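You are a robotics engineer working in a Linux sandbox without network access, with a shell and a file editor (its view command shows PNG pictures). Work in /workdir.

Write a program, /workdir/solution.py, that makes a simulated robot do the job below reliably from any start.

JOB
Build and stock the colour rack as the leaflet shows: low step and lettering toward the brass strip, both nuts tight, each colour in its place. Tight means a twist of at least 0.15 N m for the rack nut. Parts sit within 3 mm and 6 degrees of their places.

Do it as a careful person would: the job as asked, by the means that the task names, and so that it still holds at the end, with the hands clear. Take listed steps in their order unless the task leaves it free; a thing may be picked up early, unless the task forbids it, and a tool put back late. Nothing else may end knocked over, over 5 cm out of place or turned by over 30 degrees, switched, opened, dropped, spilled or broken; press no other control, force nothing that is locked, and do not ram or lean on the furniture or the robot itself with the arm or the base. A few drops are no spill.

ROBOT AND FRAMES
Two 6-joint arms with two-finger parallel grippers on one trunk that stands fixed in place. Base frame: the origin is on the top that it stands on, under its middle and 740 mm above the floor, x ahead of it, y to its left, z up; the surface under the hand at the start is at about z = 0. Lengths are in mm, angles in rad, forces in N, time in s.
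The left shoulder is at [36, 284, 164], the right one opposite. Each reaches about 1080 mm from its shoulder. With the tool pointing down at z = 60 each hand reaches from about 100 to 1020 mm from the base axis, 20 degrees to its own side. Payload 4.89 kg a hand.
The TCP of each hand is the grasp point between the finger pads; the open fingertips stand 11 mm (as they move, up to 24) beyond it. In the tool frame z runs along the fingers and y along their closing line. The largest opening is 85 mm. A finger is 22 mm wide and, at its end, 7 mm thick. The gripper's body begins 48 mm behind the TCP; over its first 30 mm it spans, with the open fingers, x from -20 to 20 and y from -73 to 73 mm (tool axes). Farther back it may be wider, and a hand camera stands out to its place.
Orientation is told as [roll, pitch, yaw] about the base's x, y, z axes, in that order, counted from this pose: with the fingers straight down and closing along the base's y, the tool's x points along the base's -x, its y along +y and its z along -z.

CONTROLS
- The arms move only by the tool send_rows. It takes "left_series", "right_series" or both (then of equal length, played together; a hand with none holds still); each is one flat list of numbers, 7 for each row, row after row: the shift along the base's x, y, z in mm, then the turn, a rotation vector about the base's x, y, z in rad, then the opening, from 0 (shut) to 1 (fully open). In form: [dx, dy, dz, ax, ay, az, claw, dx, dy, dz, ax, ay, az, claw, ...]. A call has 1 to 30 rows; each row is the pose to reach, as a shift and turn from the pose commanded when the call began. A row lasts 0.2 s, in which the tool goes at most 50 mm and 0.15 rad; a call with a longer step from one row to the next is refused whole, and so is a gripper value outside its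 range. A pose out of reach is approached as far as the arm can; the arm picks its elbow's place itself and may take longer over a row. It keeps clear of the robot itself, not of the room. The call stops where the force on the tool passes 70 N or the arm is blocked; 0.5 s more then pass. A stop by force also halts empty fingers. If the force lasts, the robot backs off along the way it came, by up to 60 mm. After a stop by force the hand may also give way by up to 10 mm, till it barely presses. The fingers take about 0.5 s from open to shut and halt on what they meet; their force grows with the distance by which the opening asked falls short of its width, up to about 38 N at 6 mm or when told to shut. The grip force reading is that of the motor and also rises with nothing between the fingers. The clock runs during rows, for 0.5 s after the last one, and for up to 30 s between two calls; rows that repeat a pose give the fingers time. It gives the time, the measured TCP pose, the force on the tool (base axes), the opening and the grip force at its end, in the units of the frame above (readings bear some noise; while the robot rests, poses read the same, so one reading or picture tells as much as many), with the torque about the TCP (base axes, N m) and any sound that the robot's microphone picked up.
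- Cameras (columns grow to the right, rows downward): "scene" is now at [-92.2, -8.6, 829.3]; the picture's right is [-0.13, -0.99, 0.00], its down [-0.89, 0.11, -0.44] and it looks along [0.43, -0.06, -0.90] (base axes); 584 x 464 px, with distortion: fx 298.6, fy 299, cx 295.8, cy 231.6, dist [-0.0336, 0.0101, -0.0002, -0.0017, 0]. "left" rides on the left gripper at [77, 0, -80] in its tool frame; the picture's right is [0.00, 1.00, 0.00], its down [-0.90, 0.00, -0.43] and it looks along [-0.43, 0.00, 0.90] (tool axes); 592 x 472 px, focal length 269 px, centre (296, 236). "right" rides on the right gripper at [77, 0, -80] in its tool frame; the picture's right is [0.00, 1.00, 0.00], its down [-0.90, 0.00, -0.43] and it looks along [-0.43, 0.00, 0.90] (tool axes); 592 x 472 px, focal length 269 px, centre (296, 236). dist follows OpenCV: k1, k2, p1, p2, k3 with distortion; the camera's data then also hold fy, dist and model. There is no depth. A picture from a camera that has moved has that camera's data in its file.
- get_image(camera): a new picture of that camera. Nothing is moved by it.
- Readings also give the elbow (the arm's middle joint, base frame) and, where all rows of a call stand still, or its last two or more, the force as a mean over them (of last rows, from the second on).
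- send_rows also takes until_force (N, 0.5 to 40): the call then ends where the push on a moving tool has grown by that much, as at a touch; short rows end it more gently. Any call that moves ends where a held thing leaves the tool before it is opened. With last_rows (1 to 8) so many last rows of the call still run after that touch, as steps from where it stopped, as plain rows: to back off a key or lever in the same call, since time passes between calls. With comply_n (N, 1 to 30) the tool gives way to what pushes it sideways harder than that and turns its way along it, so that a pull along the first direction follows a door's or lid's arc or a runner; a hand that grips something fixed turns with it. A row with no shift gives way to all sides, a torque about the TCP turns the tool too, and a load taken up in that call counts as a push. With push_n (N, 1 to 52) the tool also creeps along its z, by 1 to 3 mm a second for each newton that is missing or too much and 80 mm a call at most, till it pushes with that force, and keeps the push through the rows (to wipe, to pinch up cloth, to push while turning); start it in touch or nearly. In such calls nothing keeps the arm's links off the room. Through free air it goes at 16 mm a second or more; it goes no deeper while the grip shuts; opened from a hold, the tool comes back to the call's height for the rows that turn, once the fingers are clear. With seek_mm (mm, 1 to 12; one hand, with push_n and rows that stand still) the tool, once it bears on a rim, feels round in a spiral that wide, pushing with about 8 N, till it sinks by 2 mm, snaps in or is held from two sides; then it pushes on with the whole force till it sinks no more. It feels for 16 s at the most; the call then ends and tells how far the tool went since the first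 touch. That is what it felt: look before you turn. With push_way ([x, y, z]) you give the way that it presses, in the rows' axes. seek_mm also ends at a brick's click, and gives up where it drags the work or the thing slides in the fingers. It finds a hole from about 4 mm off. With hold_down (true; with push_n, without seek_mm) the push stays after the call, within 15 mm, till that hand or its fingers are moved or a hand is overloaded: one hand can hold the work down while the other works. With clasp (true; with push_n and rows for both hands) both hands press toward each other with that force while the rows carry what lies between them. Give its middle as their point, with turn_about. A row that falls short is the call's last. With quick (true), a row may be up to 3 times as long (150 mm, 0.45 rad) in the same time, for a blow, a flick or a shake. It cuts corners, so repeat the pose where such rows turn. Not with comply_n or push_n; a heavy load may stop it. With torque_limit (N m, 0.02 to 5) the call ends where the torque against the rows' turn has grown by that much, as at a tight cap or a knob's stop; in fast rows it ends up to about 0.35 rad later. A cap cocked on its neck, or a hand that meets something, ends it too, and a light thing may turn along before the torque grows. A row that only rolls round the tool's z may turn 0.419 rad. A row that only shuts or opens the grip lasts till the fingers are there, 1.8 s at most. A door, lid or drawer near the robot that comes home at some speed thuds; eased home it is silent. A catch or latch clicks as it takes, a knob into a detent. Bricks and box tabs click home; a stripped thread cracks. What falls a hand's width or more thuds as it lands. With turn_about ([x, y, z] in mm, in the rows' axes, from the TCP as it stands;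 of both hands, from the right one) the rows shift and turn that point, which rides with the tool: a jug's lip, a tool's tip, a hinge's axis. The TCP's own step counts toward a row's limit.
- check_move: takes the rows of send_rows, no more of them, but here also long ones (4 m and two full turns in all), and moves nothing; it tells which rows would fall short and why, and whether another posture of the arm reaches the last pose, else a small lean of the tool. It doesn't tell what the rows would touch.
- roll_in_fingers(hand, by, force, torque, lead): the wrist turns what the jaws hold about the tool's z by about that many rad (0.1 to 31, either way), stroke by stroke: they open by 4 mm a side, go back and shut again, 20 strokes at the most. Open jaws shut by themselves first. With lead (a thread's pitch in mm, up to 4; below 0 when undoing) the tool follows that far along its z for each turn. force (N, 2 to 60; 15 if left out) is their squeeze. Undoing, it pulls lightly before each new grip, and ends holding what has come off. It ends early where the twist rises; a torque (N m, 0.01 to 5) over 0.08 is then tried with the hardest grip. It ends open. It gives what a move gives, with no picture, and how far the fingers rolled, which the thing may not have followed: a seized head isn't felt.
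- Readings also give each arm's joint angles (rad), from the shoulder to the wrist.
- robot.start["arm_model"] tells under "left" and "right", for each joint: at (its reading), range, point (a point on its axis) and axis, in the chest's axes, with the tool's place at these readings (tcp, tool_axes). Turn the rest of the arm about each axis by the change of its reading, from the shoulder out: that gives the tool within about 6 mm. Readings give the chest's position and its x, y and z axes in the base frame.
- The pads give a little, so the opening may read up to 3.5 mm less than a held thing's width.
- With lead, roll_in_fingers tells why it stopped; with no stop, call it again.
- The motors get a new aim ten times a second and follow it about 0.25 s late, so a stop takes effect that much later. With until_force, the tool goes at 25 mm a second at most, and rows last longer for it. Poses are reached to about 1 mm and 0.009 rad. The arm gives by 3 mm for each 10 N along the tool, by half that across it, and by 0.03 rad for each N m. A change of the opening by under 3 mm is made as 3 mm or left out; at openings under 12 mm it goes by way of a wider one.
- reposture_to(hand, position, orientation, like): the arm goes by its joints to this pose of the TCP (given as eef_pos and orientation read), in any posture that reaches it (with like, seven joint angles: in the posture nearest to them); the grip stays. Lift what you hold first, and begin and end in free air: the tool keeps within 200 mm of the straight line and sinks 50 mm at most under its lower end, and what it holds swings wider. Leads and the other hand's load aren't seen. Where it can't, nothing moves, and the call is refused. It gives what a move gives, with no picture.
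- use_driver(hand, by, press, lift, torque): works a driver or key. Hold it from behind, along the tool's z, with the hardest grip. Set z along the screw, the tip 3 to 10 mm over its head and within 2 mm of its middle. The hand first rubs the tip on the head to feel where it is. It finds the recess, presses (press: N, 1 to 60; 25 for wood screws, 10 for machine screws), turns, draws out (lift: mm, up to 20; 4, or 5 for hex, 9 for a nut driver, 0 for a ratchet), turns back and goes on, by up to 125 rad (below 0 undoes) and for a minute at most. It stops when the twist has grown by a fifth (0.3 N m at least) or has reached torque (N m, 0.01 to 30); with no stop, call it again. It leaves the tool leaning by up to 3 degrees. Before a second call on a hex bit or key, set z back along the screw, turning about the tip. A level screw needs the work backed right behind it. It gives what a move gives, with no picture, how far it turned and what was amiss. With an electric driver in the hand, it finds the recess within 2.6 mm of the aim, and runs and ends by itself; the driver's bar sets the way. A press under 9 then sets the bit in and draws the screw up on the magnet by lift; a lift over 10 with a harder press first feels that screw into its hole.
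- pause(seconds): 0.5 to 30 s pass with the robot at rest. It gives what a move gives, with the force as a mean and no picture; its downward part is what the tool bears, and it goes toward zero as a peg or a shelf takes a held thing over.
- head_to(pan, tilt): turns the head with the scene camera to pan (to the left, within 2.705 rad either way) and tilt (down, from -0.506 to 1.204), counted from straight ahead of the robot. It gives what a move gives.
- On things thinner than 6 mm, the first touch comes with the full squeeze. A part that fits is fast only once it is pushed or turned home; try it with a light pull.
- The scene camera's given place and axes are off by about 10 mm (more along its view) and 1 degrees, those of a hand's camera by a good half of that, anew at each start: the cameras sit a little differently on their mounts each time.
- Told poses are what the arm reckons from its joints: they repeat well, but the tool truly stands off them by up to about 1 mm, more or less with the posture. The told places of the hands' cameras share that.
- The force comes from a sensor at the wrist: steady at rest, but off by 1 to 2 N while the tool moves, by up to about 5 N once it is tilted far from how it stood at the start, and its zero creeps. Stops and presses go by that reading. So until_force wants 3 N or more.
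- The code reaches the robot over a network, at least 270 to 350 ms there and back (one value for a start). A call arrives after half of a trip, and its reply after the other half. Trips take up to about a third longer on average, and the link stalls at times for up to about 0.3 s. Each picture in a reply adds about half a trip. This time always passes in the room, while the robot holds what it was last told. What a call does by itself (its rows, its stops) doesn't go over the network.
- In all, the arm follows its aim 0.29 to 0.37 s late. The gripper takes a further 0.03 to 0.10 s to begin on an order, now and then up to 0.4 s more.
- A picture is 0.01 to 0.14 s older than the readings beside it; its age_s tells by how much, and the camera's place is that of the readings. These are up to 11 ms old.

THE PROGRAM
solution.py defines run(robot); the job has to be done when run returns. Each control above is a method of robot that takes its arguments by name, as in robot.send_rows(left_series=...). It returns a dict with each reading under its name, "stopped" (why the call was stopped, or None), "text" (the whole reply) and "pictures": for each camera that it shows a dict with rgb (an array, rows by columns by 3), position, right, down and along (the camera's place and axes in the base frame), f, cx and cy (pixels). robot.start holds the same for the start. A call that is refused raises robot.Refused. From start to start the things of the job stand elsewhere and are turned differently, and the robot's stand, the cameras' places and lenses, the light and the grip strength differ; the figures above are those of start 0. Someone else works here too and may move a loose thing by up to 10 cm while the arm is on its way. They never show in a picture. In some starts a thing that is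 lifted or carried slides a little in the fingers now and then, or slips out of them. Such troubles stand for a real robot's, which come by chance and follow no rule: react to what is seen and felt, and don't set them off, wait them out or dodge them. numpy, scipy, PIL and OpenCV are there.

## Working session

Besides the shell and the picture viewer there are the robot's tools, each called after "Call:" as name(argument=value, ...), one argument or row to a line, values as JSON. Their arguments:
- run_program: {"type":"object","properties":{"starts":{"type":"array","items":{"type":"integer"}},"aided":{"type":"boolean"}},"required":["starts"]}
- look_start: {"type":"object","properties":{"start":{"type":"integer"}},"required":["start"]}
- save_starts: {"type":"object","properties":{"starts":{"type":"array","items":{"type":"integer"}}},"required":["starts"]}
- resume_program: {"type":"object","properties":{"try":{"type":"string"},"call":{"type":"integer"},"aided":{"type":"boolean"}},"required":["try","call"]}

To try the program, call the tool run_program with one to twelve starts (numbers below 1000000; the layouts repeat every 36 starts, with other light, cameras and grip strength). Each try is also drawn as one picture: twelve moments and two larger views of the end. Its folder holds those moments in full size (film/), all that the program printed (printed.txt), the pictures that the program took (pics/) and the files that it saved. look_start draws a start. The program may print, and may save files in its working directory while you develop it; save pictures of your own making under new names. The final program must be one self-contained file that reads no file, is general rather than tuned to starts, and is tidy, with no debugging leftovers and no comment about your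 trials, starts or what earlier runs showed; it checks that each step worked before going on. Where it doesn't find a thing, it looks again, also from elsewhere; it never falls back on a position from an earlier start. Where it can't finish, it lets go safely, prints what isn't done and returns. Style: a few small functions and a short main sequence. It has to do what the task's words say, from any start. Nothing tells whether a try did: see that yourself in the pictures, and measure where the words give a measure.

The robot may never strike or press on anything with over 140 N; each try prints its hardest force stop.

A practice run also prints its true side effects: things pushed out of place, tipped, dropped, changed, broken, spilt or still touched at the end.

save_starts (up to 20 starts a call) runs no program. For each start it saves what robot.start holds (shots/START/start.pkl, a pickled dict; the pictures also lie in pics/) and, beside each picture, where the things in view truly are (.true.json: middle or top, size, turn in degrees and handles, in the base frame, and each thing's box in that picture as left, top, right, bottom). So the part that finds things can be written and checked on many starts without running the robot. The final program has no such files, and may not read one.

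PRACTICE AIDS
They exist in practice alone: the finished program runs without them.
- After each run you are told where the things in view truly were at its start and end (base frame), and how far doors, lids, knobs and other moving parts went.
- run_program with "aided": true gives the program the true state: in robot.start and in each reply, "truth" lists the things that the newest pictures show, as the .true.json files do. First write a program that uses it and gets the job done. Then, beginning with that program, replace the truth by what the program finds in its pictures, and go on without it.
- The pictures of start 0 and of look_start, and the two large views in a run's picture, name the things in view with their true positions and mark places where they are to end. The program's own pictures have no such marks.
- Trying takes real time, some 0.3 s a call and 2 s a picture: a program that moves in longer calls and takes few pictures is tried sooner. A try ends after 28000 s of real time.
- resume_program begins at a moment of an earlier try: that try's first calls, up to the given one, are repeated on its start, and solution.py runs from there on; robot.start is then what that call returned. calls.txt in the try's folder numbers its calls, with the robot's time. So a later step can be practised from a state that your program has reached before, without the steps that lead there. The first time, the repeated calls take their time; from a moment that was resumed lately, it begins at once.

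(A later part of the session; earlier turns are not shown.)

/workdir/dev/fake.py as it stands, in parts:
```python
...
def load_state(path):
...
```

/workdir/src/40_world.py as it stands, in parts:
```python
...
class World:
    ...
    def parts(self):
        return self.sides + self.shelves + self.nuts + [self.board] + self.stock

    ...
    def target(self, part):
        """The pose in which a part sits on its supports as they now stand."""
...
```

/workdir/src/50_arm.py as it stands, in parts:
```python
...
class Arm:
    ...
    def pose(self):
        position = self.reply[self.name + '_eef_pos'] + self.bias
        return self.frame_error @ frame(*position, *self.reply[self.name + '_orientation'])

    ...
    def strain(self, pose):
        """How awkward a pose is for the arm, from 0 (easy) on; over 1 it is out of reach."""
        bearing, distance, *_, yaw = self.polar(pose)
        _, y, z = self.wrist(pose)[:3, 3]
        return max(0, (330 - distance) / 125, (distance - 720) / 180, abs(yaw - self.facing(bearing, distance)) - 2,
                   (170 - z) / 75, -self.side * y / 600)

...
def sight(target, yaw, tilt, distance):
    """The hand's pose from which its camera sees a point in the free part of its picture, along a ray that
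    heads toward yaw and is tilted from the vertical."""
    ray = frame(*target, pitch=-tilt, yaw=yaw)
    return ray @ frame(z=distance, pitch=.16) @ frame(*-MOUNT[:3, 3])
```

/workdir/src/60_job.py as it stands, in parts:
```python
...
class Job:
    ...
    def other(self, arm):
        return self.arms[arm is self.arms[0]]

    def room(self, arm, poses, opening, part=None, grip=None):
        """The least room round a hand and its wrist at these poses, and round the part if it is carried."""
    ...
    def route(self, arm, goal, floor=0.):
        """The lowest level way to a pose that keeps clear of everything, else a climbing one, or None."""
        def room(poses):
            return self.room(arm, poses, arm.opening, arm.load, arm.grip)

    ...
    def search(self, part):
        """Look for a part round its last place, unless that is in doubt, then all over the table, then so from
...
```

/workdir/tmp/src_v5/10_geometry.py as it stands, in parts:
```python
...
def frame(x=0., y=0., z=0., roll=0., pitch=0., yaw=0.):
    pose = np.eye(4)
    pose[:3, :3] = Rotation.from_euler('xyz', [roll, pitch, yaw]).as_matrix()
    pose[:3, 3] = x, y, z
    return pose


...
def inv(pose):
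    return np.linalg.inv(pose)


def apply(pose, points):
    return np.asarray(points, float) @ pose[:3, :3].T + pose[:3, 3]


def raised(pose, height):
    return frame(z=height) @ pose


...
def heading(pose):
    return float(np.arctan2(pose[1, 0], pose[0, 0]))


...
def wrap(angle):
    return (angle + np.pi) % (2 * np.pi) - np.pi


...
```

```bash
cd /workdir && cat src/40_world.py
```

```text
# ---------------------------------------------------------------- what stands where

TABLE, TABLE_SPAN = frame(300, -150), (350, 690)
HANGING = [frame(320, 0, 290, pitch=QUARTER, yaw=yaw) for yaw in (-QUARTER, QUARTER)]   # a shelf between the arms


def face_forward(views, pose):
    """The board's pose with the lettering on its -y face, as the view that sees a face best tells it."""
    def squareness(view):
        eye = apply(inv(pose), view.camera[:3, 3]) - (0, 0, 114)
        return view.shows(apply(pose, [(0, 0, 114)])) * abs(eye[1]) / (eye @ eye)

    view = max(views, key=squareness)
    side = np.sign(apply(inv(pose), view.camera[:3, 3])[1])
    strips = (apply(pose, skin([((-90, 90), (2 * side, 2 * side), zs)], 2.)) for zs in ((109, 119), (75, 85)))
    band, plain = (sample(view.cue('light'), view.project(strip)[None]) for strip in strips)
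    lettered = np.nanpercentile(band, 85) > 1.4 * np.nanpercentile(plain, 85)
    return pose if lettered == (side < 0) else pose @ frame(yaw=np.pi)


def seam(view, pose, top):
    """How clearly a view shows a dark line round a container where its lid would end."""
    x, y, _ = apply(inv(pose), view.camera[:3, 3])
    angles, heights = np.meshgrid(np.arctan2(y, x) + np.linspace(-.7, .7, 21), top - np.arange(4.5, 12.5, .25))
    spots = apply(pose, np.stack([15 * np.cos(angles), 15 * np.sin(angles), heights], -1))
    shade = np.log(sample(view.cue('light'), view.project(spots)) + .05)
    dips = np.minimum(shade[:-10], shade[10:]) - shade[5:-5]
    return np.median(np.nan_to_num(dips), 1).max() * (np.hypot(x, y) > 30)


def lid_up(views, part):
    """A container's pose with its z toward the lid. One that stands is taken to be upright unless it clearly is
    not."""
    def evidence(pose):
        return (1 + .6 * pose[2, 2]) * sum(seam(view, pose, part.kind.top) for view in views) + .015 * pose[2, 2]

    return max(part.pose, part.pose @ frame(z=part.kind.top, pitch=np.pi), key=evidence)


@dataclass(eq=False)
class Part:
    kind: Kind
    place: np.ndarray = None    # its pose in the finished rack
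    supports: Sequence = ()     # the parts that it then rests on
    pose: np.ndarray = None     # where it was last seen
    home: np.ndarray = None     # where it last stood on the table or in its stand
    installed: bool = False
    knocked: bool = False       # whether it has moved by itself and needs a closer look
    attempts: int = 0           # how often a hand has come for it
    tried: list = field(default_factory=list)   # the grasps on it that have been taken or found out of reach
    misses: list = field(default_factory=list)  # where it seemed to be and could not be gripped

    @property
    def middle(self):
        return apply(self.pose, self.kind.middle)

    @property
    def points(self):
        return apply(self.pose, self.kind.points)

    @property
    def standing(self):
        return tilt(self.pose) < .1 and abs(self.pose[2, 3] - self.kind.rest) < 2

    def seen_in(self, views):
        """The four nearest of the views that have the part in their picture."""
        middle = self.middle[None]
        return sorted((view for view in views if view.shows(middle)), key=lambda view: view.distance(middle))[:4]

    @property
    def doubt(self):
        """How often it could not be gripped where it now seems to be."""
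        return sum(np.linalg.norm(self.middle - miss) < 25 for miss in self.misses)

    def note(self, pose):
        self.pose = pose
        if self.standing:
            self.home = pose

    def swap(self, other):
        """Change roles with a loose part of the same kind."""
        self.pose, other.pose = other.pose, self.pose
        self.home, other.home = other.home, self.home
        self.tried, other.tried = other.tried, self.tried

    def settle(self):
        """Make the pose lie exactly flat, and on a floor, where it nearly does."""
        middle, axes, size = self.middle, self.pose[:3, :3], self.kind.size
        if self.kind.round:
            axes = axes @ frame(yaw=np.arctan2(axes[2, 1], axes[2, 0]))[:3, :3]
        k = abs(axes[2]).argmax()
        if np.delete(abs(axes[2]) * size, k).sum() < min(6, size.max() / 6):
            axes = Rotation.from_rotvec(np.cross(axes[:, k] * np.sign(axes[2, k]), UP)).as_matrix() @ axes
            floors = self.kind.rest + self.kind.middle[2], *np.add(FLOORS, size[k] / 2)
            middle[2] = next((z for z in floors if abs(z - middle[2]) < 2.5), middle[2])
        self.pose = posed(axes, middle) @ frame(*-self.kind.middle)


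class World:
    """The parts, in the leaflet's order, and the fixed things round them."""

    def __init__(self):
        self.plinth = Part(PLINTH, np.eye(4), installed=True)
        self.sides = [Part(SIDE, frame(4, y, 2), [self.plinth]) for y in (SIDE_Y, -SIDE_Y)]
        self.shelves = [Part(SHELF, frame(x, 0, z, yaw=np.pi / 2), self.sides) for x, z in STEPS]
        self.nuts = [Part(NUT, frame(STEPS[2][0], side.place[1, 3], 105), [side]) for side in self.sides]
        self.board = Part(BOARD, frame(74.6, 0, 75, yaw=-np.pi / 2), self.sides)
        self.stock = []
        self.backdrop = np.zeros((0, 3))
        self.spots = []     # places on the table from which parts have been taken

    @property
    def parts(self):
        return self.sides + self.shelves + self.nuts + [self.board] + self.stock

    @property
    def known(self):
        return [part for part in [self.plinth] + self.parts if part.pose is not None]

    @property
    def rack(self):
        return [part for part in self.known if part.installed]

    @property
    def solids(self):
        """Each part, or None for a stand, with its pose and its boxes."""
        stands = [(None, part.home, part.kind.stand) for part in self.parts if part.home is not None]
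        return [(part, part.pose, part.kind.boxes) for part in self.known] + [stand for stand in stands if stand[2]]

    def clashes(self, part):
        """Whether the core of a part lies in another thing."""
        core = part.middle + .4 * (part.points - part.middle) + 3 * UP
        return any(clearance(boxes, pose, core) < .5 for other, pose, boxes in self.solids
                   if other not in (part, *part.supports))

    def obstacles(self, but=None):
        parts = [part.points for part in self.known if part is not but]
        stands = [apply(part.home, part.kind.stand_points) for part in self.parts if part.home is not None]
        return np.vstack([self.backdrop] + parts + stands)

    def target(self, part):
        """The pose in which a part sits on its supports as they now stand."""
        nominal = self.plinth.pose @ part.place
        contacts = np.array([part.place[:3, 3]] * len(part.supports))
        if len(contacts) == 2:
            contacts[:, 1] = SIDE_Y, -SIDE_Y
        shifts = np.array([apply(inv(self.plinth.pose) @ support.pose @ inv(support.place), point) - point
                           for support, point in zip(part.supports, contacts)])
        turn = (shifts[-1, 0] - shifts[0, 0]) / (2 * SIDE_Y)
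        return frame(*self.plinth.pose[:3, :2] @ shifts.mean(0)[:2]) @ nominal @ frame(yaw=turn)

    def sits(self, part, loose=0.):
        """Whether a part is in its place, or at most `loose` above it."""
        error = inv(self.target(part)) @ part.pose
        x, y, z = apply(error, part.kind.middle) - part.kind.middle
        turn = min(abs(wrap(heading(error) - same)) for same in part.kind.symmetry) * (not part.kind.round)
        return np.linalg.norm((x, y, z - np.clip(z, 0, loose))) < 3 and max(tilt(error), turn) < .1

    @property
    def splay(self):
        """How much farther apart the sides' studs stand than the notches of the board."""
        return gap(*map(self.target, self.nuts)) - 2 * SIDE_Y

    def free(self, part, poses):
        """Those of some poses at which a part would have room."""
        points = self.obstacles(but=part)
        return [pose for pose in poses if clearance(part.kind.boxes, pose, points) > 20]

    def shape(self, parts, about):
        """The edges of several parts in one frame, without those that other parts hide."""
        poses = {part: inv(about) @ part.pose for part in parts}
        screens = [(part, inv(pose) @ about, boxes) for part, pose, boxes in self.solids if gap(pose, about) < 350]

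        def edges(eye):
            groups = []
            for part in parts:
                own = moved_edges(part.kind.shape(apply(inv(poses[part]), eye)), poses[part])
                points = np.vstack([group[1] for group in own])
                hidden = np.zeros(len(points), bool)
                for other, into, boxes in screens:
                    for box in boxes if other is not part else ():
                        hidden |= hidden_by(box, apply(into, eye), apply(into, points))
                shown = np.split(~hidden, np.cumsum([len(group[1]) for group in own]))
                groups += [only(group, keep) for group, keep in zip(own, shown) if keep.any()]
            return groups
        return edges

    def fit(self, views, parts, slack, about=None, reaches=(6, 3, 2)):
        """Move parts as one until their edges match the pictures. Gives the share of edges that then agree."""
        about = parts[0].pose if about is None else about
        shape = self.shape(parts, about)
        fitted = refine(views, shape, about, slack, reaches)
        for part in parts:
            part.pose = fitted @ inv(about) @ part.pose
        return agreement(views, shape, fitted)

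    def fit_rack(self, views, least, guess=None):
        """Fit the rack as it stands so far, if that share of its edges then agrees. Gives whether it did."""
        before = self.plinth.pose
        shape = self.shape([part for part in self.rack if not part.kind.round], before)
        fitted = refine(views, shape, before if guess is None else guess, (3, 3, 1, 0, 0, .02))
        if agreement(views, shape, fitted) < least:
            return False
        for part in self.rack:
            part.pose = fitted @ inv(before) @ part.pose
        return True

    def find_rack(self, views):
        """Fit the rack where it was, or else search round there. Gives whether it was found."""
        if self.fit_rack(views, .5):
            return True
        guesses = Map(views, self.plinth.pose, (130, 130)).search(PLINTH.probes, PLINTH.turns, 3)
        return any(self.fit_rack(views, .6, guess) for guess, _ in guesses)

    def fit_level(self, views, part, reaches=(6, 3, 2)):
        """Fit a loose part whose height and attitude are known."""
        turn = 0 if part.kind.round and tilt(part.pose) < .1 else .1
        return self.fit(views, [part], (5, 5, 0, 0, 0, turn), frame(*part.middle), reaches)

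    def fit_loose(self, views, part, reaches=(8, 4, 2)):
        """Fit a loose part that may stand or lie in any way."""
        if part.standing:
            slack = (5, 5, 0, .03 * (part.kind is BOARD), 0, .1 * (not part.kind.round))
            return self.fit(views, [part], slack, reaches=(6, 4, 2))
        slack = (5, 5, 5, .2, .2, .2 * (not part.kind.round))
        self.fit(views, [part], slack, part.pose @ frame(*part.kind.middle), reaches)
        part.settle()
        return self.fit_level(views, part, (2,))

    def fit_twins(self, views, part):
        """Fit a loose part as it is thought to lie and in each way that looks nearly the same, and keep the best."""
        found = []
        for part.pose in [part.pose] + [part.pose @ twin for twin in part.kind.twins]:
            found.append((self.fit_loose(views, part, (6, 3, 2)), part.pose))
        part.note(max(found, key=lambda item: item[0])[1])

    def fit_held(self, views, part, hand):
        """Fit a part between the fingers: near where it was gripped and, failing that, as if it had slid."""
        gripped = inv(hand) @ part.pose
        slack = (1, .3, 1, 0, 0, 0) if part.kind.round else (3, .3 * (part.kind is SHELF), 3, 0, .03, 0)
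        found = [(self.fit(views, [part], slack, hand, (4, 2) if part.kind.round else (10, 5, 2, 2)), part.pose)]
        doubt = .3 if part.kind.round else .15
        for x, z, pitch in product((-5, 0, 5), (0, -6, -12), (-.15, 0, .15)) if found[0][0] < .6 else ():
            part.pose = hand @ frame(x, 0, z, pitch=pitch) @ gripped
            found.append((self.fit(views, [part], (4, 0, 4, 0, .1, 0), hand, (8, 4, 2)) - doubt, part.pose))
        agree, part.pose = max(found, key=lambda item: item[0])
        return agree

    def find(self, views, part, around=TABLE, span=TABLE_SPAN, least=.05, fallen=False):
        """Search pictures for a part, anywhere but where the others are. Gives whether it was found."""
        kind, last, found = part.kind, (part.pose, part.home), []
        chart, guesses = Map(views, frame(*around[:2, 3], kind.rest), span, 4.), []
        for turns in np.array_split(kind.turns, 2 if kind is SIDE else 1):
            guesses += chart.search(kind.probes, turns, 8)
        for probes, rolls in ((kind.probes, kind.rolls), (kind.underside, (np.pi,))) if fallen else ():
            guesses += Scatter(views, kind, probes, rolls).search(around, span) if probes else []
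        for pose, score in guesses + [(self.target(part), .4)] * fallen:
            part.home = last[1]
            part.note(pose)
            if score > .1 and (near := part.seen_in(views)) and not self.clashes(part):
                agree = self.fit_loose(near, part)
                if score * agree > least and (part.standing or agree > .55) and not self.clashes(part):
                    found.append((score * agree * .6 ** part.doubt, part.pose))
        part.pose, part.home = last
        if found:
            _, pose = max(found, key=lambda item: item[0])
            part.note(face_forward(views, pose) if kind is BOARD else pose)
        return bool(found)

    def review(self, views, but=None):
        """Look again for the loose parts and the stock that the views should show and do not."""
        for part in (part for part in self.known if part is not but and (part in self.stock or not part.installed)):
            last, near = part.pose, [view for view in part.seen_in(views) if view.distance(part.middle) < 520]
            agree = self.fit_level(near, part, (3, 2)) if len(near) > 1 else 1
            part.pose = last
            if agree < .45 and self.find(views, part, frame(*part.middle), (140, 140), .3, fallen=True):
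                part.installed = part.installed and self.sits(part)
                part.knocked = not part.installed

    def read_leaflet(self, views):
        """Find the leaflet behind the plinth and read from its plan which colour goes where."""
        probes = [('ink', DISCS.reshape(-1, 3), DISCS.reshape(-1, 3) + (0, way * 9.55, 0)) for way in (-1, 1)]
        (leaflet, _), = Map(views, self.plinth.pose @ frame(160), (70, 150), 2.).search(probes, np.arange(-.3, .31, .1))
        leaflet = refine(views, plan_edges, leaflet, (3, 3, 0, 0, 0, .1), (4, 2))
        if agreement(views, plan_edges, leaflet) < .85:
            return False
        self.backdrop = apply(leaflet, skin(BACKDROP, 14.))
        for shelf, kinds, discs in reversed(list(zip(self.shelves, ROWS, DISCS))):
            spots = apply(leaflet, discs[:, None] + apply(LEAN, ring(4.2, 0, 12)))
            rgb = np.nanmedian(np.hstack([sample(view.rgb, view.project(spots)) for view in views]), 1)
            fits = np.array([likeness(rgb[None], colour)[0] for colour in kinds])
            for kind, column in zip(kinds.values(), linear_sum_assignment(-fits)[1]):
                self.stock.append(Part(kind, shelf.place @ frame(POCKETS[column], 0, 5, yaw=-np.pi / 2), [shelf]))
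        return True
```

```bash
cd /workdir && cat src/30_vision.py; cat dev/trace.py; cat dev/fake.py
```

```text
# ---------------------------------------------------------------- seeing

MOUNT = np.array([[0, .90345, .4287, -76.9], [1, 0, 0, 0], [0, .4287, -.90345, 80.1], [0, 0, 0, 1]])
SHADES = {'dark': (-.3, -.5, -.2), 'light': (.3, .5, .2), 'ink': (-.1, -.5, -.4), 'black': (-.3, -.5, -.2),
          'silver': (-1.7, .3, 2.2), 'rose': (.6, -1.5, .9), 'mauve': (1.5, -4, 2.5)}


def weights(colour):
    """The mix of red, green and blue that sets a colour off from grey."""
    if colour in SHADES:
        return np.float32(SHADES[colour])
    rgb = np.array(colorsys.hsv_to_rgb(COLOURS[colour][0] / 360, COLOURS[colour][1], 1))
    return np.float32(unit(rgb - rgb.mean()) * 1.5)


def likeness(rgb, colour):
    """How much each pixel looks like a colour, from 0 to 1."""
    hue, saturation, value = cv2.split(cv2.cvtColor(np.float32(rgb), cv2.COLOR_RGB2HSV))
    if colour == 'black':
        return np.clip((.55 - value) / .25, 0, 1) * (saturation < .3)
    wanted, strength = COLOURS[colour]
    off = ((hue - wanted + 180) % 360 - 180) / (9 + 2 / strength)
    return np.exp(-off ** 2) * np.interp(saturation / strength, (.3, .75, 1.4, 2.2), (0, 1, 1, 0)).astype(np.float32)


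class View:
    """A picture from a hand's camera, with the camera's corrected pose."""

    def __init__(self, picture, arm):
        self.arm, self.opening = arm, arm.opening
        axes = np.column_stack([picture[key] for key in ('right', 'down', 'along')])
        self.told = posed(Rotation.from_matrix(axes).as_matrix(), picture['position'])
        self.focal, self.centre = picture['f'], np.array([picture['cx'], picture['cy']]) - .5
        self.rgb = np.asarray(picture['rgb'], np.float32)
        self.hidden = np.zeros(self.rgb.shape[:2], np.uint8)
        pixels = self.rgb[:270:3, ::3].reshape(-1, 3)
        self.rgb /= np.median(pixels[np.ptp(pixels, axis=1) < .25 * pixels.max(1)], axis=0) + 1

    @property
    def hand(self):
        return self.arm.frame_error @ self.told @ inv(MOUNT)

    @property
    def camera(self):
        return self.arm.frame_error @ self.told @ self.arm.mount_error

    def project(self, points, camera=None):
        local = apply(inv(self.camera if camera is None else camera), points)
        return local[..., :2] / np.maximum(local[..., 2:], 1) * self.focal + self.centre

    def shows(self, points):
        return (sample(np.float32(self.hidden), self.project(points)[None]) == 0).all()

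    def distance(self, points):
        return np.linalg.norm(points - self.camera[:3, 3])

    def hide(self, points):
        """Leave out the part of the picture that a convex body covers."""
        hull = cv2.convexHull(np.clip(self.project(points), -3000, 3000).round().astype(np.int32))
        cv2.fillConvexPoly(self.hidden, hull, 1)
        cv2.polylines(self.hidden, [hull], True, 1, 3)

    def hide_hand(self, other=None):
        """Leave out the fingers of the hand that took the picture, or of the other arm."""
        pose, opening = (other.pose, other.opening) if other else (self.hand, self.opening)
        for box in hand_boxes(opening)[:-2]:
            self.hide(apply(pose, corners(box)))
        return self

    def cue(self, colour, strict=False):
        """One number for each pixel, higher on things of that colour; NaN where the picture is hidden."""
        if strict and colour in COLOURS:
            image = likeness(cv2.blur(self.rgb, (3, 3)), colour)
        else:
            image = self.rgb @ weights(colour) * (4 if strict else 1)
        image[self.hidden > 0] = np.nan
        return image


def sample(image, pixels):
    return cv2.remap(image, np.float32(pixels), None, cv2.INTER_LINEAR, borderValue=(np.nan,) * 4)


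class Map:
    """What several views show on level planes round a pose."""

    def __init__(self, views, around, span, step=3.):
        self.views, self.around, self.step, self.rays = views, around, step, {}
        self.axes = [np.arange(-half, half + 1, step) for half in span]

    def layer(self, images, z):
        """The images as they fall on the plane at height z, the nearer views counting more."""
        grid = np.stack(np.meshgrid(*self.axes, z, indexing='ij'), -1)[:, :, 0]
        total = count = 0
        for view, image in zip(self.views, images):
            to_camera = inv(view.camera) @ self.around
            x, y, depth = cv2.split(cv2.transform(np.float32(grid), to_camera[:3]))
            scale = np.float32(view.focal) / np.maximum(depth, 1)
            values = sample(image, cv2.merge([x * scale, y * scale]) + np.float32(view.centre))
            weight = np.isfinite(values) / (x * x + y * y + depth * depth)
            total, count = total + cv2.patchNaNs(values, 0) * weight, count + weight
        return np.float32(total / np.where(count > 1e-6, count, np.nan))

    def search(self, probes, turns=(0.,), count=1):
        """The poses at which a part's probes show best, each with a score of up to 1. A probe is a colour, points
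        that should have it, and as many points nearby that should not."""
        margin = int(max(np.linalg.norm(outer[:, :2], axis=1).max() for _, _, outer in probes) / self.step) + 3
        rows, columns = map(len, self.axes)
        layers = {}
        for colour in {probe[0] for probe in probes}:
            images = [view.cue(colour, strict=True) for view in self.views]
            for z in {z for probe in probes if probe[0] == colour for z in np.vstack(probe[1:])[:, 2].round()}:
                layers[colour, z] = np.pad(self.layer(images, z), margin, constant_values=np.nan)

        def window(colour, point):
            i, j = (point[:2] / self.step).round().astype(int) + margin
            return layers[colour, point[2].round()][i:i + rows, j:j + columns]

        best, best_turn = np.full((rows, columns), -1.), np.zeros((rows, columns))
        for turn in turns:
            score = sum(np.clip(cv2.patchNaNs(window(colour, a) - window(colour, b), 0), -1, 1)
                        for colour, *pairs in probes for a, b in zip(*apply(frame(yaw=turn), pairs)))
            score /= sum(len(probe[1]) for probe in probes)
            best_turn[score > best] = turn
            best = np.maximum(best, score)
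        found = []
        for _ in range(count):
            i, j = np.unravel_index(best.argmax(), best.shape)
            x, y = self.axes[0][i], self.axes[1][j]
            found.append((self.around @ frame(x, y, yaw=best_turn[i, j]), best[i, j]))
            best[np.hypot(*np.meshgrid(self.axes[0] - x, self.axes[1] - y, indexing='ij')) < 28] = -1
        return found


class Scatter:
    """A search for a part in any attitude: random poses, of which the best are varied round after round."""

    def __init__(self, views, kind, probes, rolls):
        self.views, self.kind, self.probes, self.rolls = views, kind, probes, rolls
        self.random = np.random.default_rng(0)
        self.images = {colour: [view.cue(colour, strict=True) for view in views]
                       for colour in {probe[0] for probe in probes}}

    def score(self, turns, middles):
        """How well the part's probes show at each pose, up to 1."""
        total = 0
        for colour, *pairs in self.probes:
            pairs = [(points - self.kind.middle) @ turns.transpose(0, 2, 1) + middles[:, None] for points in pairs]
            for view, image in zip(self.views, self.images[colour]):
                inner, outer = (sample(image, view.project(points)) for points in pairs)
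                total += np.nan_to_num(np.clip(inner - outer, -1, 1)).sum(1)
        return total / len(self.views) / sum(len(probe[1]) for probe in self.probes)

    def throw(self, around, span, count=20000, keep=150):
        """The best of many poses in which the part rests on the table or at a height of the rack."""
        turns = Rotation.from_euler('xz', np.column_stack([self.random.choice(self.rolls, count),
                                                           self.random.uniform(0, 2 * np.pi, count)])).as_matrix()
        heights = self.random.choice((0, 0, *FLOORS), count) + abs(turns[:, 2]) @ self.kind.size / 2
        middles = np.column_stack([around[:2, 3] + self.random.uniform(-1, 1, (count, 2)) * span, heights])
        best = np.argsort(-self.score(turns, middles))[:keep]
        return turns[best], middles[best]

    def search(self, around, span, count=10):
        throws = [self.throw(around, span) for _ in range(int(np.prod(span) / 2e4) + 1)]
        turns, middles = map(np.concatenate, zip(*throws))
        scores = self.score(turns, middles)
        for reach in np.geomspace(12, 1, 60):
            spins = self.random.normal(0, 1.5 * reach / self.kind.size.max(), middles.shape)
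            shifts = self.random.normal(0, reach / 2, middles.shape)
            new = Rotation.from_rotvec(spins).as_matrix() @ turns, middles + shifts
            better = (fresh := self.score(*new)) > scores
            turns[better], middles[better], scores[better] = new[0][better], new[1][better], fresh[better]
        found = []
        while len(found) < count and scores.max() > 0:
            best = scores.argmax()
            pose = posed(turns[best], middles[best])
            found.append((pose @ frame(*-self.kind.middle), scores[best]))
            scores[(np.linalg.norm(middles - middles[best], axis=1) < 12) & (turns[:, :, 2] @ pose[:3, 2] > .85)] = 0
        return found


def match(view, shape, pose, reach):
    """For the shape's edge points in view: each point, the pixel at which an edge crosses its normal, that normal,
    and whether the edge is distinct."""
    offsets = np.arange(-reach - 1.5, reach + 1.6, .5)
    groups = shape(apply(inv(pose), view.camera[:3, 3]))
    images = {colour: view.cue(colour) for colour in {group[0] for group in groups}}
    parts = [[np.zeros((0, 3)), np.zeros((0, 2)), np.zeros((0, 2)), np.zeros(0, bool)]]
    for colour, points, along, out in groups:
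        pixels = view.project(apply(pose, points))
        tangents = unit(view.project(apply(pose, points + along)) - pixels)
        normals = tangents[:, ::-1] * [1, -1]
        normals *= np.sign(((view.project(apply(pose, points + out)) - pixels) * normals).sum(1))[:, None]
        lines = pixels[:, None] + offsets[:, None] * normals[:, None]
        profile = np.mean([sample(images[colour], lines + k * tangents[:, None]) for k in (-1, 0, 1)], 0)
        shown = np.isfinite(profile).all(1)
        profile = np.nan_to_num(profile)
        fall = profile[:, :-4] + profile[:, 1:-3] - profile[:, 3:-1] - profile[:, 4:]
        peak = 1 + (fall * (1 - .3 * (offsets[2:-2] / reach) ** 2))[:, 1:-1].argmax(1)
        before, best, after = [fall[np.arange(len(fall)), peak + k] for k in (-1, 0, 1)]
        fine = np.clip(.5 * (after - before) / np.maximum(2 * best - before - after, 1e-6), -1, 1)
        hits = pixels + (offsets[2:-2][peak] + .5 * fine)[:, None] * normals
        parts.append([values[shown] for values in (points, hits, normals, best > .07)])
    return [np.concatenate(column) for column in zip(*parts)]


def misfit(view, matched, pose, camera=None):
    points, hits, normals, distinct = matched
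    return ((view.project(apply(pose, points), camera) - hits) * normals).sum(1) * distinct


def agreement(views, shape, pose):
    """The share of a shape's edges in view that the pictures show where the pose puts them."""
    matches = [match(view, shape, pose, 2) for view in views]
    agree = np.concatenate([(abs(misfit(view, matched, pose)) < 1) & matched[3]
                            for view, matched in zip(views, matches)])
    return agree.sum() / max(len(agree), 16)


def refine(views, shape, pose, slack=(5, 5, 0, 0, 0, .1), reaches=(6, 3, 2)):
    """Fit a shape's edges to pictures; slack is how far the pose may be off in each of its own six coordinates."""
    free = np.flatnonzero(slack)
    scale, step = np.eye(6)[:, free] * np.array(slack)[free], np.zeros(len(free))

    def moved(values):
        return pose @ frame(*scale @ values)

    def errors(values, matches, usual):
        off = np.concatenate([misfit(view, matched, moved(values)) for view, matched in zip(views, matches)])
        return np.r_[np.sign(off) * usual * np.sqrt(np.log1p((off / usual) ** 2)), values]

    for reach in reaches:
        matches = [match(view, shape, moved(step), reach) for view in views]
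        step = least_squares(errors, step, max_nfev=15, args=(matches, .2 * reach)).x
    return moved(step)


def spot_plinth(view, around, span, turn):
    """The plinth's pose as one view shows it, with a camera that may sit well off its told place."""
    found = [Map([view], raised(around, z), span).search(PLINTH.probes, np.arange(-turn, turn, .03))[0]
             for z in range(-28, 29, 7)]
    return refine([view], plinth_edges, max(found, key=lambda item: item[1])[0], (5, 5, 5, .03, .03, .1))


def calibrate(arm, views, plinth):
    """Find how the camera truly sits on the hand from views of the plinth and the open fingers. Gives the
    plinth's pose."""
    sightings = [(view, plinth_edges, spot_plinth(view, plinth, (140, 170), .09)) for view in views]
    start, plinth = arm.mount_error, frame(*plinth[:2, 3], yaw=coords(plinth)[YAW])
    scale, values = np.array([8, 8, 8, .012, .012, .012, 20, 20, 1, .1]), np.zeros(10)

    def unpack(values):
        full = values * scale
        return start @ frame(*full[:6]), plinth @ frame(*full[6:9], yaw=full[9])

    def errors(values):
        mount, pose = unpack(values)
        return np.concatenate([misfit(view, matched, pose if shape is plinth_edges else view.hand,
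                                      arm.frame_error @ view.told @ mount)
                               for (view, shape, _), matched in zip(sightings, matches)] + [.5 * values])

    for loss, reach in ('soft_l1', 2), ('soft_l1', 5), ('cauchy', 2), ('cauchy', 2):
        matches = [match(*sighting, reach) for sighting in sightings]
        values = least_squares(errors, values, loss=loss, f_scale=.4).x
        arm.mount_error, pose = unpack(values)
        sightings = [(view, plinth_edges, pose) for view in views] + [(view, finger_edges, view.hand) for view in views]
    return pose




# ======== dev tracing (not part of the solution)
import functools, pickle, sys, os, time as _time
np.set_printoptions(precision=2, suppress=True, linewidth=200)
_S = {'n': 0, 'clock': 0}
def _log(*a): print('[%d %.0fs]' % (_S['n'], _S['clock']), *a, flush=True)
class _Robot:
    def __init__(s, r): s._r = r; s.start = r.start; s.Refused = r.Refused
    def __getattr__(s, name):
        def call(**k):
            _S['n'] += 1
            rep = getattr(s._r, name)(**k); _S['clock'] = rep.get('clock', _S['clock'])
            if rep.get('truth') and name == 'get_image': _S.setdefault('truth', {}).update({(t['name'], i): (_S['n'], t['centre'], t['yaw'], t['tilt']) for t in rep['truth'] for i in [[u for u in rep['truth'] if u['name'] == t['name']].index(t)]}); pickle.dump(rep['truth'], open('truth%04d.pkl' % _S['n'], 'wb'))
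            opts = {a: b for a, b in k.items() if 'series' not in a}
            if name == 'check_move':
                if 'every row is in reach' not in rep['text']: _log('   no:', rep['text'][:110].replace('\n', ' '))
            elif name != 'get_image':
                t = rep['text']; extra = [x for x in rep if x not in s.start and x not in ('stopped', 'text', 'pictures') and not x.startswith(('left_', 'right_')) and 'joints allow' not in x and 'stopped in' not in x]
                h = k.get('hand') or ('left' if 'left_series' in k else 'right')
                if rep['stopped'] or 'seek_mm' in k or name != 'send_rows' or extra:
                    _log('  ', name, opts, 'z %.1f' % rep[h + '_eef_pos'][2], 'F', rep[h + '_wrist_force'], 'open', rep[h + '_opening'], (rep['stopped'] or '')[:90 if 'until_force' in k else 400], {x: rep[x] for x in extra},
                         ' | '.join(l for l in t.split('\n') if not l.startswith(('left_', 'right_', 'clock', 'chest', 'head')) and 'joints allow' not in l)[:500] if name != 'send_rows' or 'seek_mm' in k else '')
            return rep
        return call
def _wrap(cls, name, before=None, after=None):
    f = getattr(cls, name)
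    if isinstance(cls.__dict__[name], staticmethod): f = (lambda h: lambda self, *a, **k: h(*a, **k))(f)
    @functools.wraps(f)
    def g(self, *a, **k):
        m = before(self, *a, **k) if before else None
        try: r = f(self, *a, **k)
        except Trouble as t:
            if not hasattr(t, 'told'): t.told = 1; _log('!!', name, t)
            raise
        if after: after(self, m, r, *a, **k)
        return r
    setattr(cls, name, g)
def _fit_after(w, before, r, views, parts, slack, about=None, reaches=None):
    caller = sys._getframe(2).f_code.co_name
    up = [sys._getframe(k).f_code.co_name for k in (3, 4, 5)]
    if 'review' in up and 'find' not in up and r < .6: _log('   review', parts[0].kind.name, '%.2f' % r)
    if 'find' in up or 'review' in up or caller == 'fit_held' and reaches == (8, 4, 2): return
    A = before if about is None or caller == 'fit_rack' else about; d = coords(inv(A) @ parts[0].pose @ inv(before) @ A)
    _log('   fit', caller, parts[0].kind.name, views[0].arm.name, 'agree %.2f' % r, d[:3], (d[3:] * 1000).round())
    ref = parts[0].pose; im = _draw(views[0], w.shape(parts, ref), ref)
    cv2.imwrite('f%04d_%s_%s.jpg' % (_S['n'], caller, parts[0].kind.name.split()[-1]), im, [1, 88])
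def _draw(view, shape, pose):
    im = np.clip(view.rgb * 150, 0, 255).astype(np.uint8)[:, :, ::-1].copy()
    im = cv2.resize(im, None, fx=2, fy=2, interpolation=cv2.INTER_CUBIC)
    m = match(view, shape, pose, 2); px = view.project(apply(pose, m[0])); e = misfit(view, m, pose)
    for p, ok, er in zip(px, m[3], e):
        cv2.circle(im, tuple(np.round(((p + .5) * 2 - .5) * 16).astype(int)), 22, (0, 255, 0) if ok and abs(er) < 1 else (0, 0, 255), -1, cv2.LINE_AA, 4)
    return im[::-1, ::-1]
_wrap(World, 'fit', lambda w, views, parts, *a, **k: parts[0].pose, _fit_after)
def _rack_after(w, before, r, views, least, guess=None):
    shape = w.shape([p for p in w.rack if not p.kind.round], w.plinth.pose); d = coords(inv(before) @ w.plinth.pose)
    _log('   fit rack', r, views[0].arm.name, 'agree %.2f' % agreement(views, shape, w.plinth.pose), d[:3], (d[3:] * 1000).round())
    cv2.imwrite('f%04d_rack.jpg' % _S['n'], _draw(views[0], shape, w.plinth.pose), [1, 88])
_wrap(World, 'fit_rack', lambda w, *a: w.plinth.pose, _rack_after)
_wrap(World, 'find', None, lambda w, m, r, views, part, *a, **k: (not r or a or k) and _log('find', part.kind.name, r, part.pose is not None and (part.middle, 'tilt %.2f' % tilt(part.pose))))
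_wrap(World, 'fit_held', lambda w, views, part, hand: part.pose, lambda w, m, r, views, part, hand: (r < .6 or np.abs(part.pose - m).max() > 2.5) and _log(' HELD %.2f' % r, coords(inv(hand) @ part.pose @ inv(m) @ hand)))
_wrap(Job, 'survey', None, lambda j, m, r: _log('survey', *['%s(%d,%d)' % (p.kind.name.split()[0], *p.pose[:2, 3]) for p in j.world.known]))
def _save(j, part):
    w = j.world; i = w.parts.index(part); _log('==== part', i, part.kind.name)
    st = {'fixed': w.backdrop, 'poses': [(p.kind.name, p.place, p.pose, p.installed) for p in [w.plinth] + w.parts], 'homes': [p.home for p in w.parts], 'n': _S['n'], 'spots': w.spots,
          'arms': [{k: getattr(a, k) for k in ('mount_error', 'frame_error', 'bias', 'claw', 'aim')} for a in j.arms]}
    pickle.dump(st, open('state%02d.pkl' % i, 'wb'))
_wrap(Job, 'install', _save)
_wrap(Job, 'plan', None, lambda j, m, r, part: _log(' plan', r[0].name, 'hand', coords(part.pose @ r[0].hold.pose), 'w', r[0].hold.width, 'goal', coords(r[1] @ r[0].hold.pose)))
_wrap(Job, 'pick', None, lambda j, m, r, arm, *a: _log(' picked, opening', arm.opening, 'F', arm.reply[arm.name + '_wrist_force']))
_lower = Job.lower
def _low(arm, goal, *a):
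    _S['goal'] = goal; n = _S['n']; r = _lower(arm, goal, *a); _log(' lower:', r, 'calls', _S['n'] - n, arm.pose[:3, 3] - goal[:3, 3], 'F', arm.reply[arm.name + '_wrist_force']); return r
Job.lower = staticmethod(_low)
_wrap(Job, 'inspect', None, lambda j, m, r, arm, part: _log(' seated', coords(inv(j.world.plinth.pose @ part.place) @ part.pose) * [1, 1, 1, 100, 100, 100]))
def _sent(arm, m, r, poses, **k):
    e = arm.pose[:3, 3] - poses[-1][:3, 3]
    if 'push_n' in k or k.get('until_force') == 4 and 'goal' in _S and arm.pose[2, 3] - _S['goal'][2, 3] > 3 + 4 * (arm.hold.width == 22.6): _log('   RUB' if 'push_n' in k else '   CATCH', arm.pose[:3, 3] - _S['goal'][:3, 3], 'F', arm.reply[arm.name + '_wrist_force'], 'M', arm.reply[arm.name + '_moment'])
    if not r and np.linalg.norm(e) > 3 and not k: _log('   off course', arm.name, e, 'F', arm.reply[arm.name + '_wrist_force'], 'bias', arm.bias)
_wrap(Arm, 'send', None, _sent)
_wrap(Arm, 'look', lambda a: a.bias.copy(), lambda a, m, r: np.linalg.norm(a.bias - m) > 1 and _log('   bias jump', a.name, a.bias - m))
for _n in ('insert', 'look_for', 'measure', 'travel', 'lift', 'let_go', 'put', 'tighten', 'release', 'hand_over'): _wrap(Job, _n)
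_real_print = print
_OUT = open('log.txt', 'w')
def _log(*a): _real_print('[%d %.0fs]' % (_S['n'], _S['clock']), *a, file=_OUT, flush=True)
_run = run
RESUME = LAST = None
DROPS = {}   # part index -> share of the way at which the fingers open
_take = Job.take
def _dropping(arm, way):
    j = _S['job']; i = j.world.parts.index(arm.load) if arm.load else None
    if i not in DROPS: return _take(arm, way)
    cut = min(int(DROPS.pop(i) * len(way)) + 1, len(way)); way = way + way[-1:] * 3
    if cut > 24: arm.send(way[:cut - 24]); way = way[cut - 24:]; cut = 24
    rows = arm.series(way[:cut + 2]); key = arm.name + '_series'
    for k in (cut - 1, cut, cut + 1): rows[key][7 * k + 6] = (arm.hold.width + 14) / 85
    arm.reply = j.robot.send_rows(**rows); arm.aim = arm.pose; arm.claw = (arm.hold.width + 14) / 85
    _log('DROP', arm.load.kind.name, (way[cut - 1] @ arm.grip)[:3, 3]); raise Trouble('dropped on purpose')
Job.take = staticmethod(_dropping)
_wrap(Job, '__init__', lambda j, robot: _S.update(job=j))
def _looked(j, m, r, part):
    T = [t for k, t in _S.get('truth', {}).items() if part.kind.name.split()[0] in k[0] and part.kind.name.split()[-1] in k[0]]
    T = min(T, key=lambda t: np.linalg.norm(part.middle - t[1]), default=None)
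    _log(' LOOKED', part.kind.name, part.middle, 'tilt %.0f' % np.degrees(tilt(part.pose)), 'truth', T)
_wrap(Job, 'look_for', None, _looked)
def run(robot):
    robot = _Robot(robot)
    if RESUME:
        st = pickle.loads(RESUME); _S['n'] = st['n']
        def survey(j):
            w = j.world; w.backdrop = st['fixed'][st['fixed'][:, 0] > 100]; kinds = {k.name: (k, s) for r, s in zip(ROWS, w.shelves) for k in r.values()}
            w.stock = [Part(kinds[n][0], pl, [kinds[n][1]]) for n, pl, _, _ in st['poses'][9:]]
            for p, (n, pl, pose, inst) in zip([w.plinth] + w.parts, st['poses']): p.pose, p.installed = pose, inst
            for a, d in zip(j.arms, st['arms']): a.__dict__.update(d); a.aim = d.get('aim', a.pose)
            for i in st.get('knocked', []): w.parts[i].knocked = True
            for p, h in zip(w.parts, st.get('homes', [])): p.home = h
            w.spots = st.get('spots', [level(p.home) for p in w.parts if p.installed and not p.kind.stand])
        Job.survey = survey
    inst = Job.install
    def install(j, part):
        if part.installed: return True
        if LAST is not None and j.world.parts.index(part) > LAST: raise Trouble('dev stop')
        return inst(j, part)
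    Job.install = install
    _run(robot)
exec(open('/workdir/dev/off.py').read())
class FakeRobot:
    class Refused(Exception): pass
    def __init__(s): s.start=pickle.load(open('/workdir/shots/3/start.pkl','rb'))
    def check_move(s,**k): return {'text':'every row is in reach'}
def load_state(path):
    st=pickle.load(open(path,'rb')); j=Job(FakeRobot()); w=j.world; w.backdrop=st['fixed'][st['fixed'][:,0]>100]
    kinds={k.name:(k,s) for r,s in zip(ROWS,w.shelves) for k in r.values()}
    w.stock=[Part(kinds[n][0],pl,[kinds[n][1]]) for n,pl,_,_ in st['poses'][9:]]
    for p,(n,pl,pose,inst) in zip([w.plinth]+w.parts,st['poses']): p.pose,p.installed=pose,inst
    for a,d in zip(j.arms,st['arms']): a.__dict__.update(d)
    for p,h in zip(w.parts,st.get('homes',[])): p.home=h
    w.spots=st.get('spots',[level(p.home) for p in w.parts if p.installed and not p.kind.stand and p.home is not None])
    return j
import json
def pic(j,path,opening=85.):
    d=json.load(open(path.replace('.png','.json'))); d['rgb']=cv2.imread(path)[:,:,::-1]
    arm=j.arms['left' in os.path.basename(path)]; v=View(d,arm); v.opening=opening; v.path=os.path.basename(path); return v
def survey_views(j,run):
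    n=pickle.load(open(run+'/state00.pkl','rb'))['n']
    k=sum('get_image' in l and int(l.split()[0])<=n for l in open(run+'/calls.txt'))
    P=sorted((p for p in glob.glob(run+'/pics/*.png') if '/000_' not in p),key=lambda p:int(os.path.basename(p).split('_')[0]))[:k]
    return [pic(j,p).hide_hand() for p in P]
def picof(run,call):
    """path of the picture taken at a call number"""
    L=[l.split() for l in open(run+'/calls.txt')]; L=[int(l[0]) for l in L if l and l[0].isdigit() and 'get_image' in l]
    P=sorted((p for p in glob.glob(run+'/pics/*.png') if '/000_' not in p),key=lambda p:int(os.path.basename(p).split('_')[0]))
    return P[L.index(call)-len(L)]
```

```bash
cd /workdir && cat > tmp/t16.py <<'EOF'
exec(open('dev/fake.py').read())
import re,sys
turns=(-1,-.8,-.6,-.4,-.2,0,.3)
for run in sorted(glob.glob('runs/038_*')+glob.glob('runs/048_*')):
    out=[]
    for i in (7,):
        f=f'{run}/state{i:02d}.pkl'
        if not os.path.exists(f): continue
        log=open(run+'/log.txt').read(); m=re.search(r'==== part %d .*?plan (\w+) hand .*?goal \[(.*?)\]'%i,log,re.S)
        j=load_state(f); w=j.world; p=w.parts[i]; arm=j.arms[m[1]=='left']; other=j.other(arm); other.aim=other.parking
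        kind=p.kind; goal=frame(*map(float,m[2].split())); hold=min(kind.holds[:2],key=lambda h:abs(wrap(heading(w.target(p)@h.pose)-heading(goal))))
        arm.aim=raised(w.target(p)@hold.pose,kind.entry+20); arm.load=p; arm.grip=inv(hold.pose); p.pose=arm.aim@arm.grip
        arm.reply=dict(arm.reply); arm.reply[arm.name+'_opening']=5
        plate=p.pose; middle=apply(plate,(0,0,45)); base=heading(w.plinth.pose)
        for slant,distance in ((.9,290),(.7,330),(1.1,300),(.9,360)):
            s=''
            for t in turns:
                q=sight(middle,base+t*other.side,slant,distance)
                s+='s' if other.strain(q)>=1 else 'r' if j.room(other,[q],85)<=15 else 'Y' if j.route(other,q) else 'w'
            out.append(s)
    print(run[5:].ljust(12),arm.name[0],w.plinth.pose[:2,3].round(),'%.2f'%base,'%.1f'%heading(arm.aim),*out,flush=True)
EOF
python3 tmp/t16.py
```

```text
038_start10  r [ 416. -175.] 0.08 1.7 YYYrrrr Yrrrrrr YYYYYrr YYYYwrr
038_start11  r [421. -56.] 0.00 -1.6 rYYYrrr YYYrrrr YYYYYwr YYYYYwr
038_start12  r [ 402. -163.] 0.12 -1.4 rYYrrrr Yrrrrrr YYYYwrr YYYYwrr
038_start13  r [ 412. -180.] -0.08 -1.6 rYYYrrr YYrrrrr YYYYYwr YYYYYwr
038_start14  r [ 412. -180.] -0.08 -1.6
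038_start15  r [ 411. -116.] 0.02 1.6 YYYYrrr YYrrrrr YYYYYwr YYYYYwr
038_start16  r [424. -71.] 0.04 1.6 YYYYrrr YYYrrrr YYYYYwr YYYYYwr
038_start17  r [403. -71.] -0.14 1.4 YYYYYrr YYYrrrr YYYYYYw YYYYYYw
038_start18  r [403. -71.] -0.14 1.4
038_start19  r [404.  36.] -0.03 1.5 YYYwwrr YYYwrrr YYYYwww YYYYYww
038_start8   r [ 404. -254.] -0.05 -1.6 rYYrrrr Yrrrrrr YYYYYrr YYYYwrr
038_start9   r [412. -66.] -0.03 1.5 YYYYYrr YYYrrrr YYYYYwr YYYYYwr
048_start14  r [ 366. -111.] 0.02 1.6 YYYwrrr YYrrrrr YYYrrwr YYYYYwr
048_start18  r [ 407. -158.] 0.08 1.7 YYYrrrr YYrrrrr YYYYYrr YYYYwwr
048_start19  r [406.  35.] -0.03 1.5 YYYwwrr YYYwrrr YYYYwww YYYYYww
048_start20  r [385. -75.] -0.09 -1.7 rYYYYrr YYYrrrr YYYYrrw YYYYYww
048_start21  r [ 360. -100.] -0.08 1.5 YYYYwrr YYYrrrr YYYYrrr YYYYrrw
048_start22  r [367. -98.] 0.00 1.6 YYYYrrr YYYrrrr YYYrrwr YYYYrwr
048_start23  r [369.  45.] 0.01 1.6 YYYwwrr YYwwrrr YssYwrr YsYYwrw
048_start3   r [ 377. -112.] -0.06 -1.6 rYYYrrr YYYrrrr YYYYrwr YYYYYwr
048_start5   r [411. -68.] 0.08 1.7 YYYYrrr YYrrrrr YYYYYwr YYYYYwr
048_start6   r [330. -71.] 0.12 -1.5 rYwwrrr YwYrrrr YYYrrwr YYYrrwr
```

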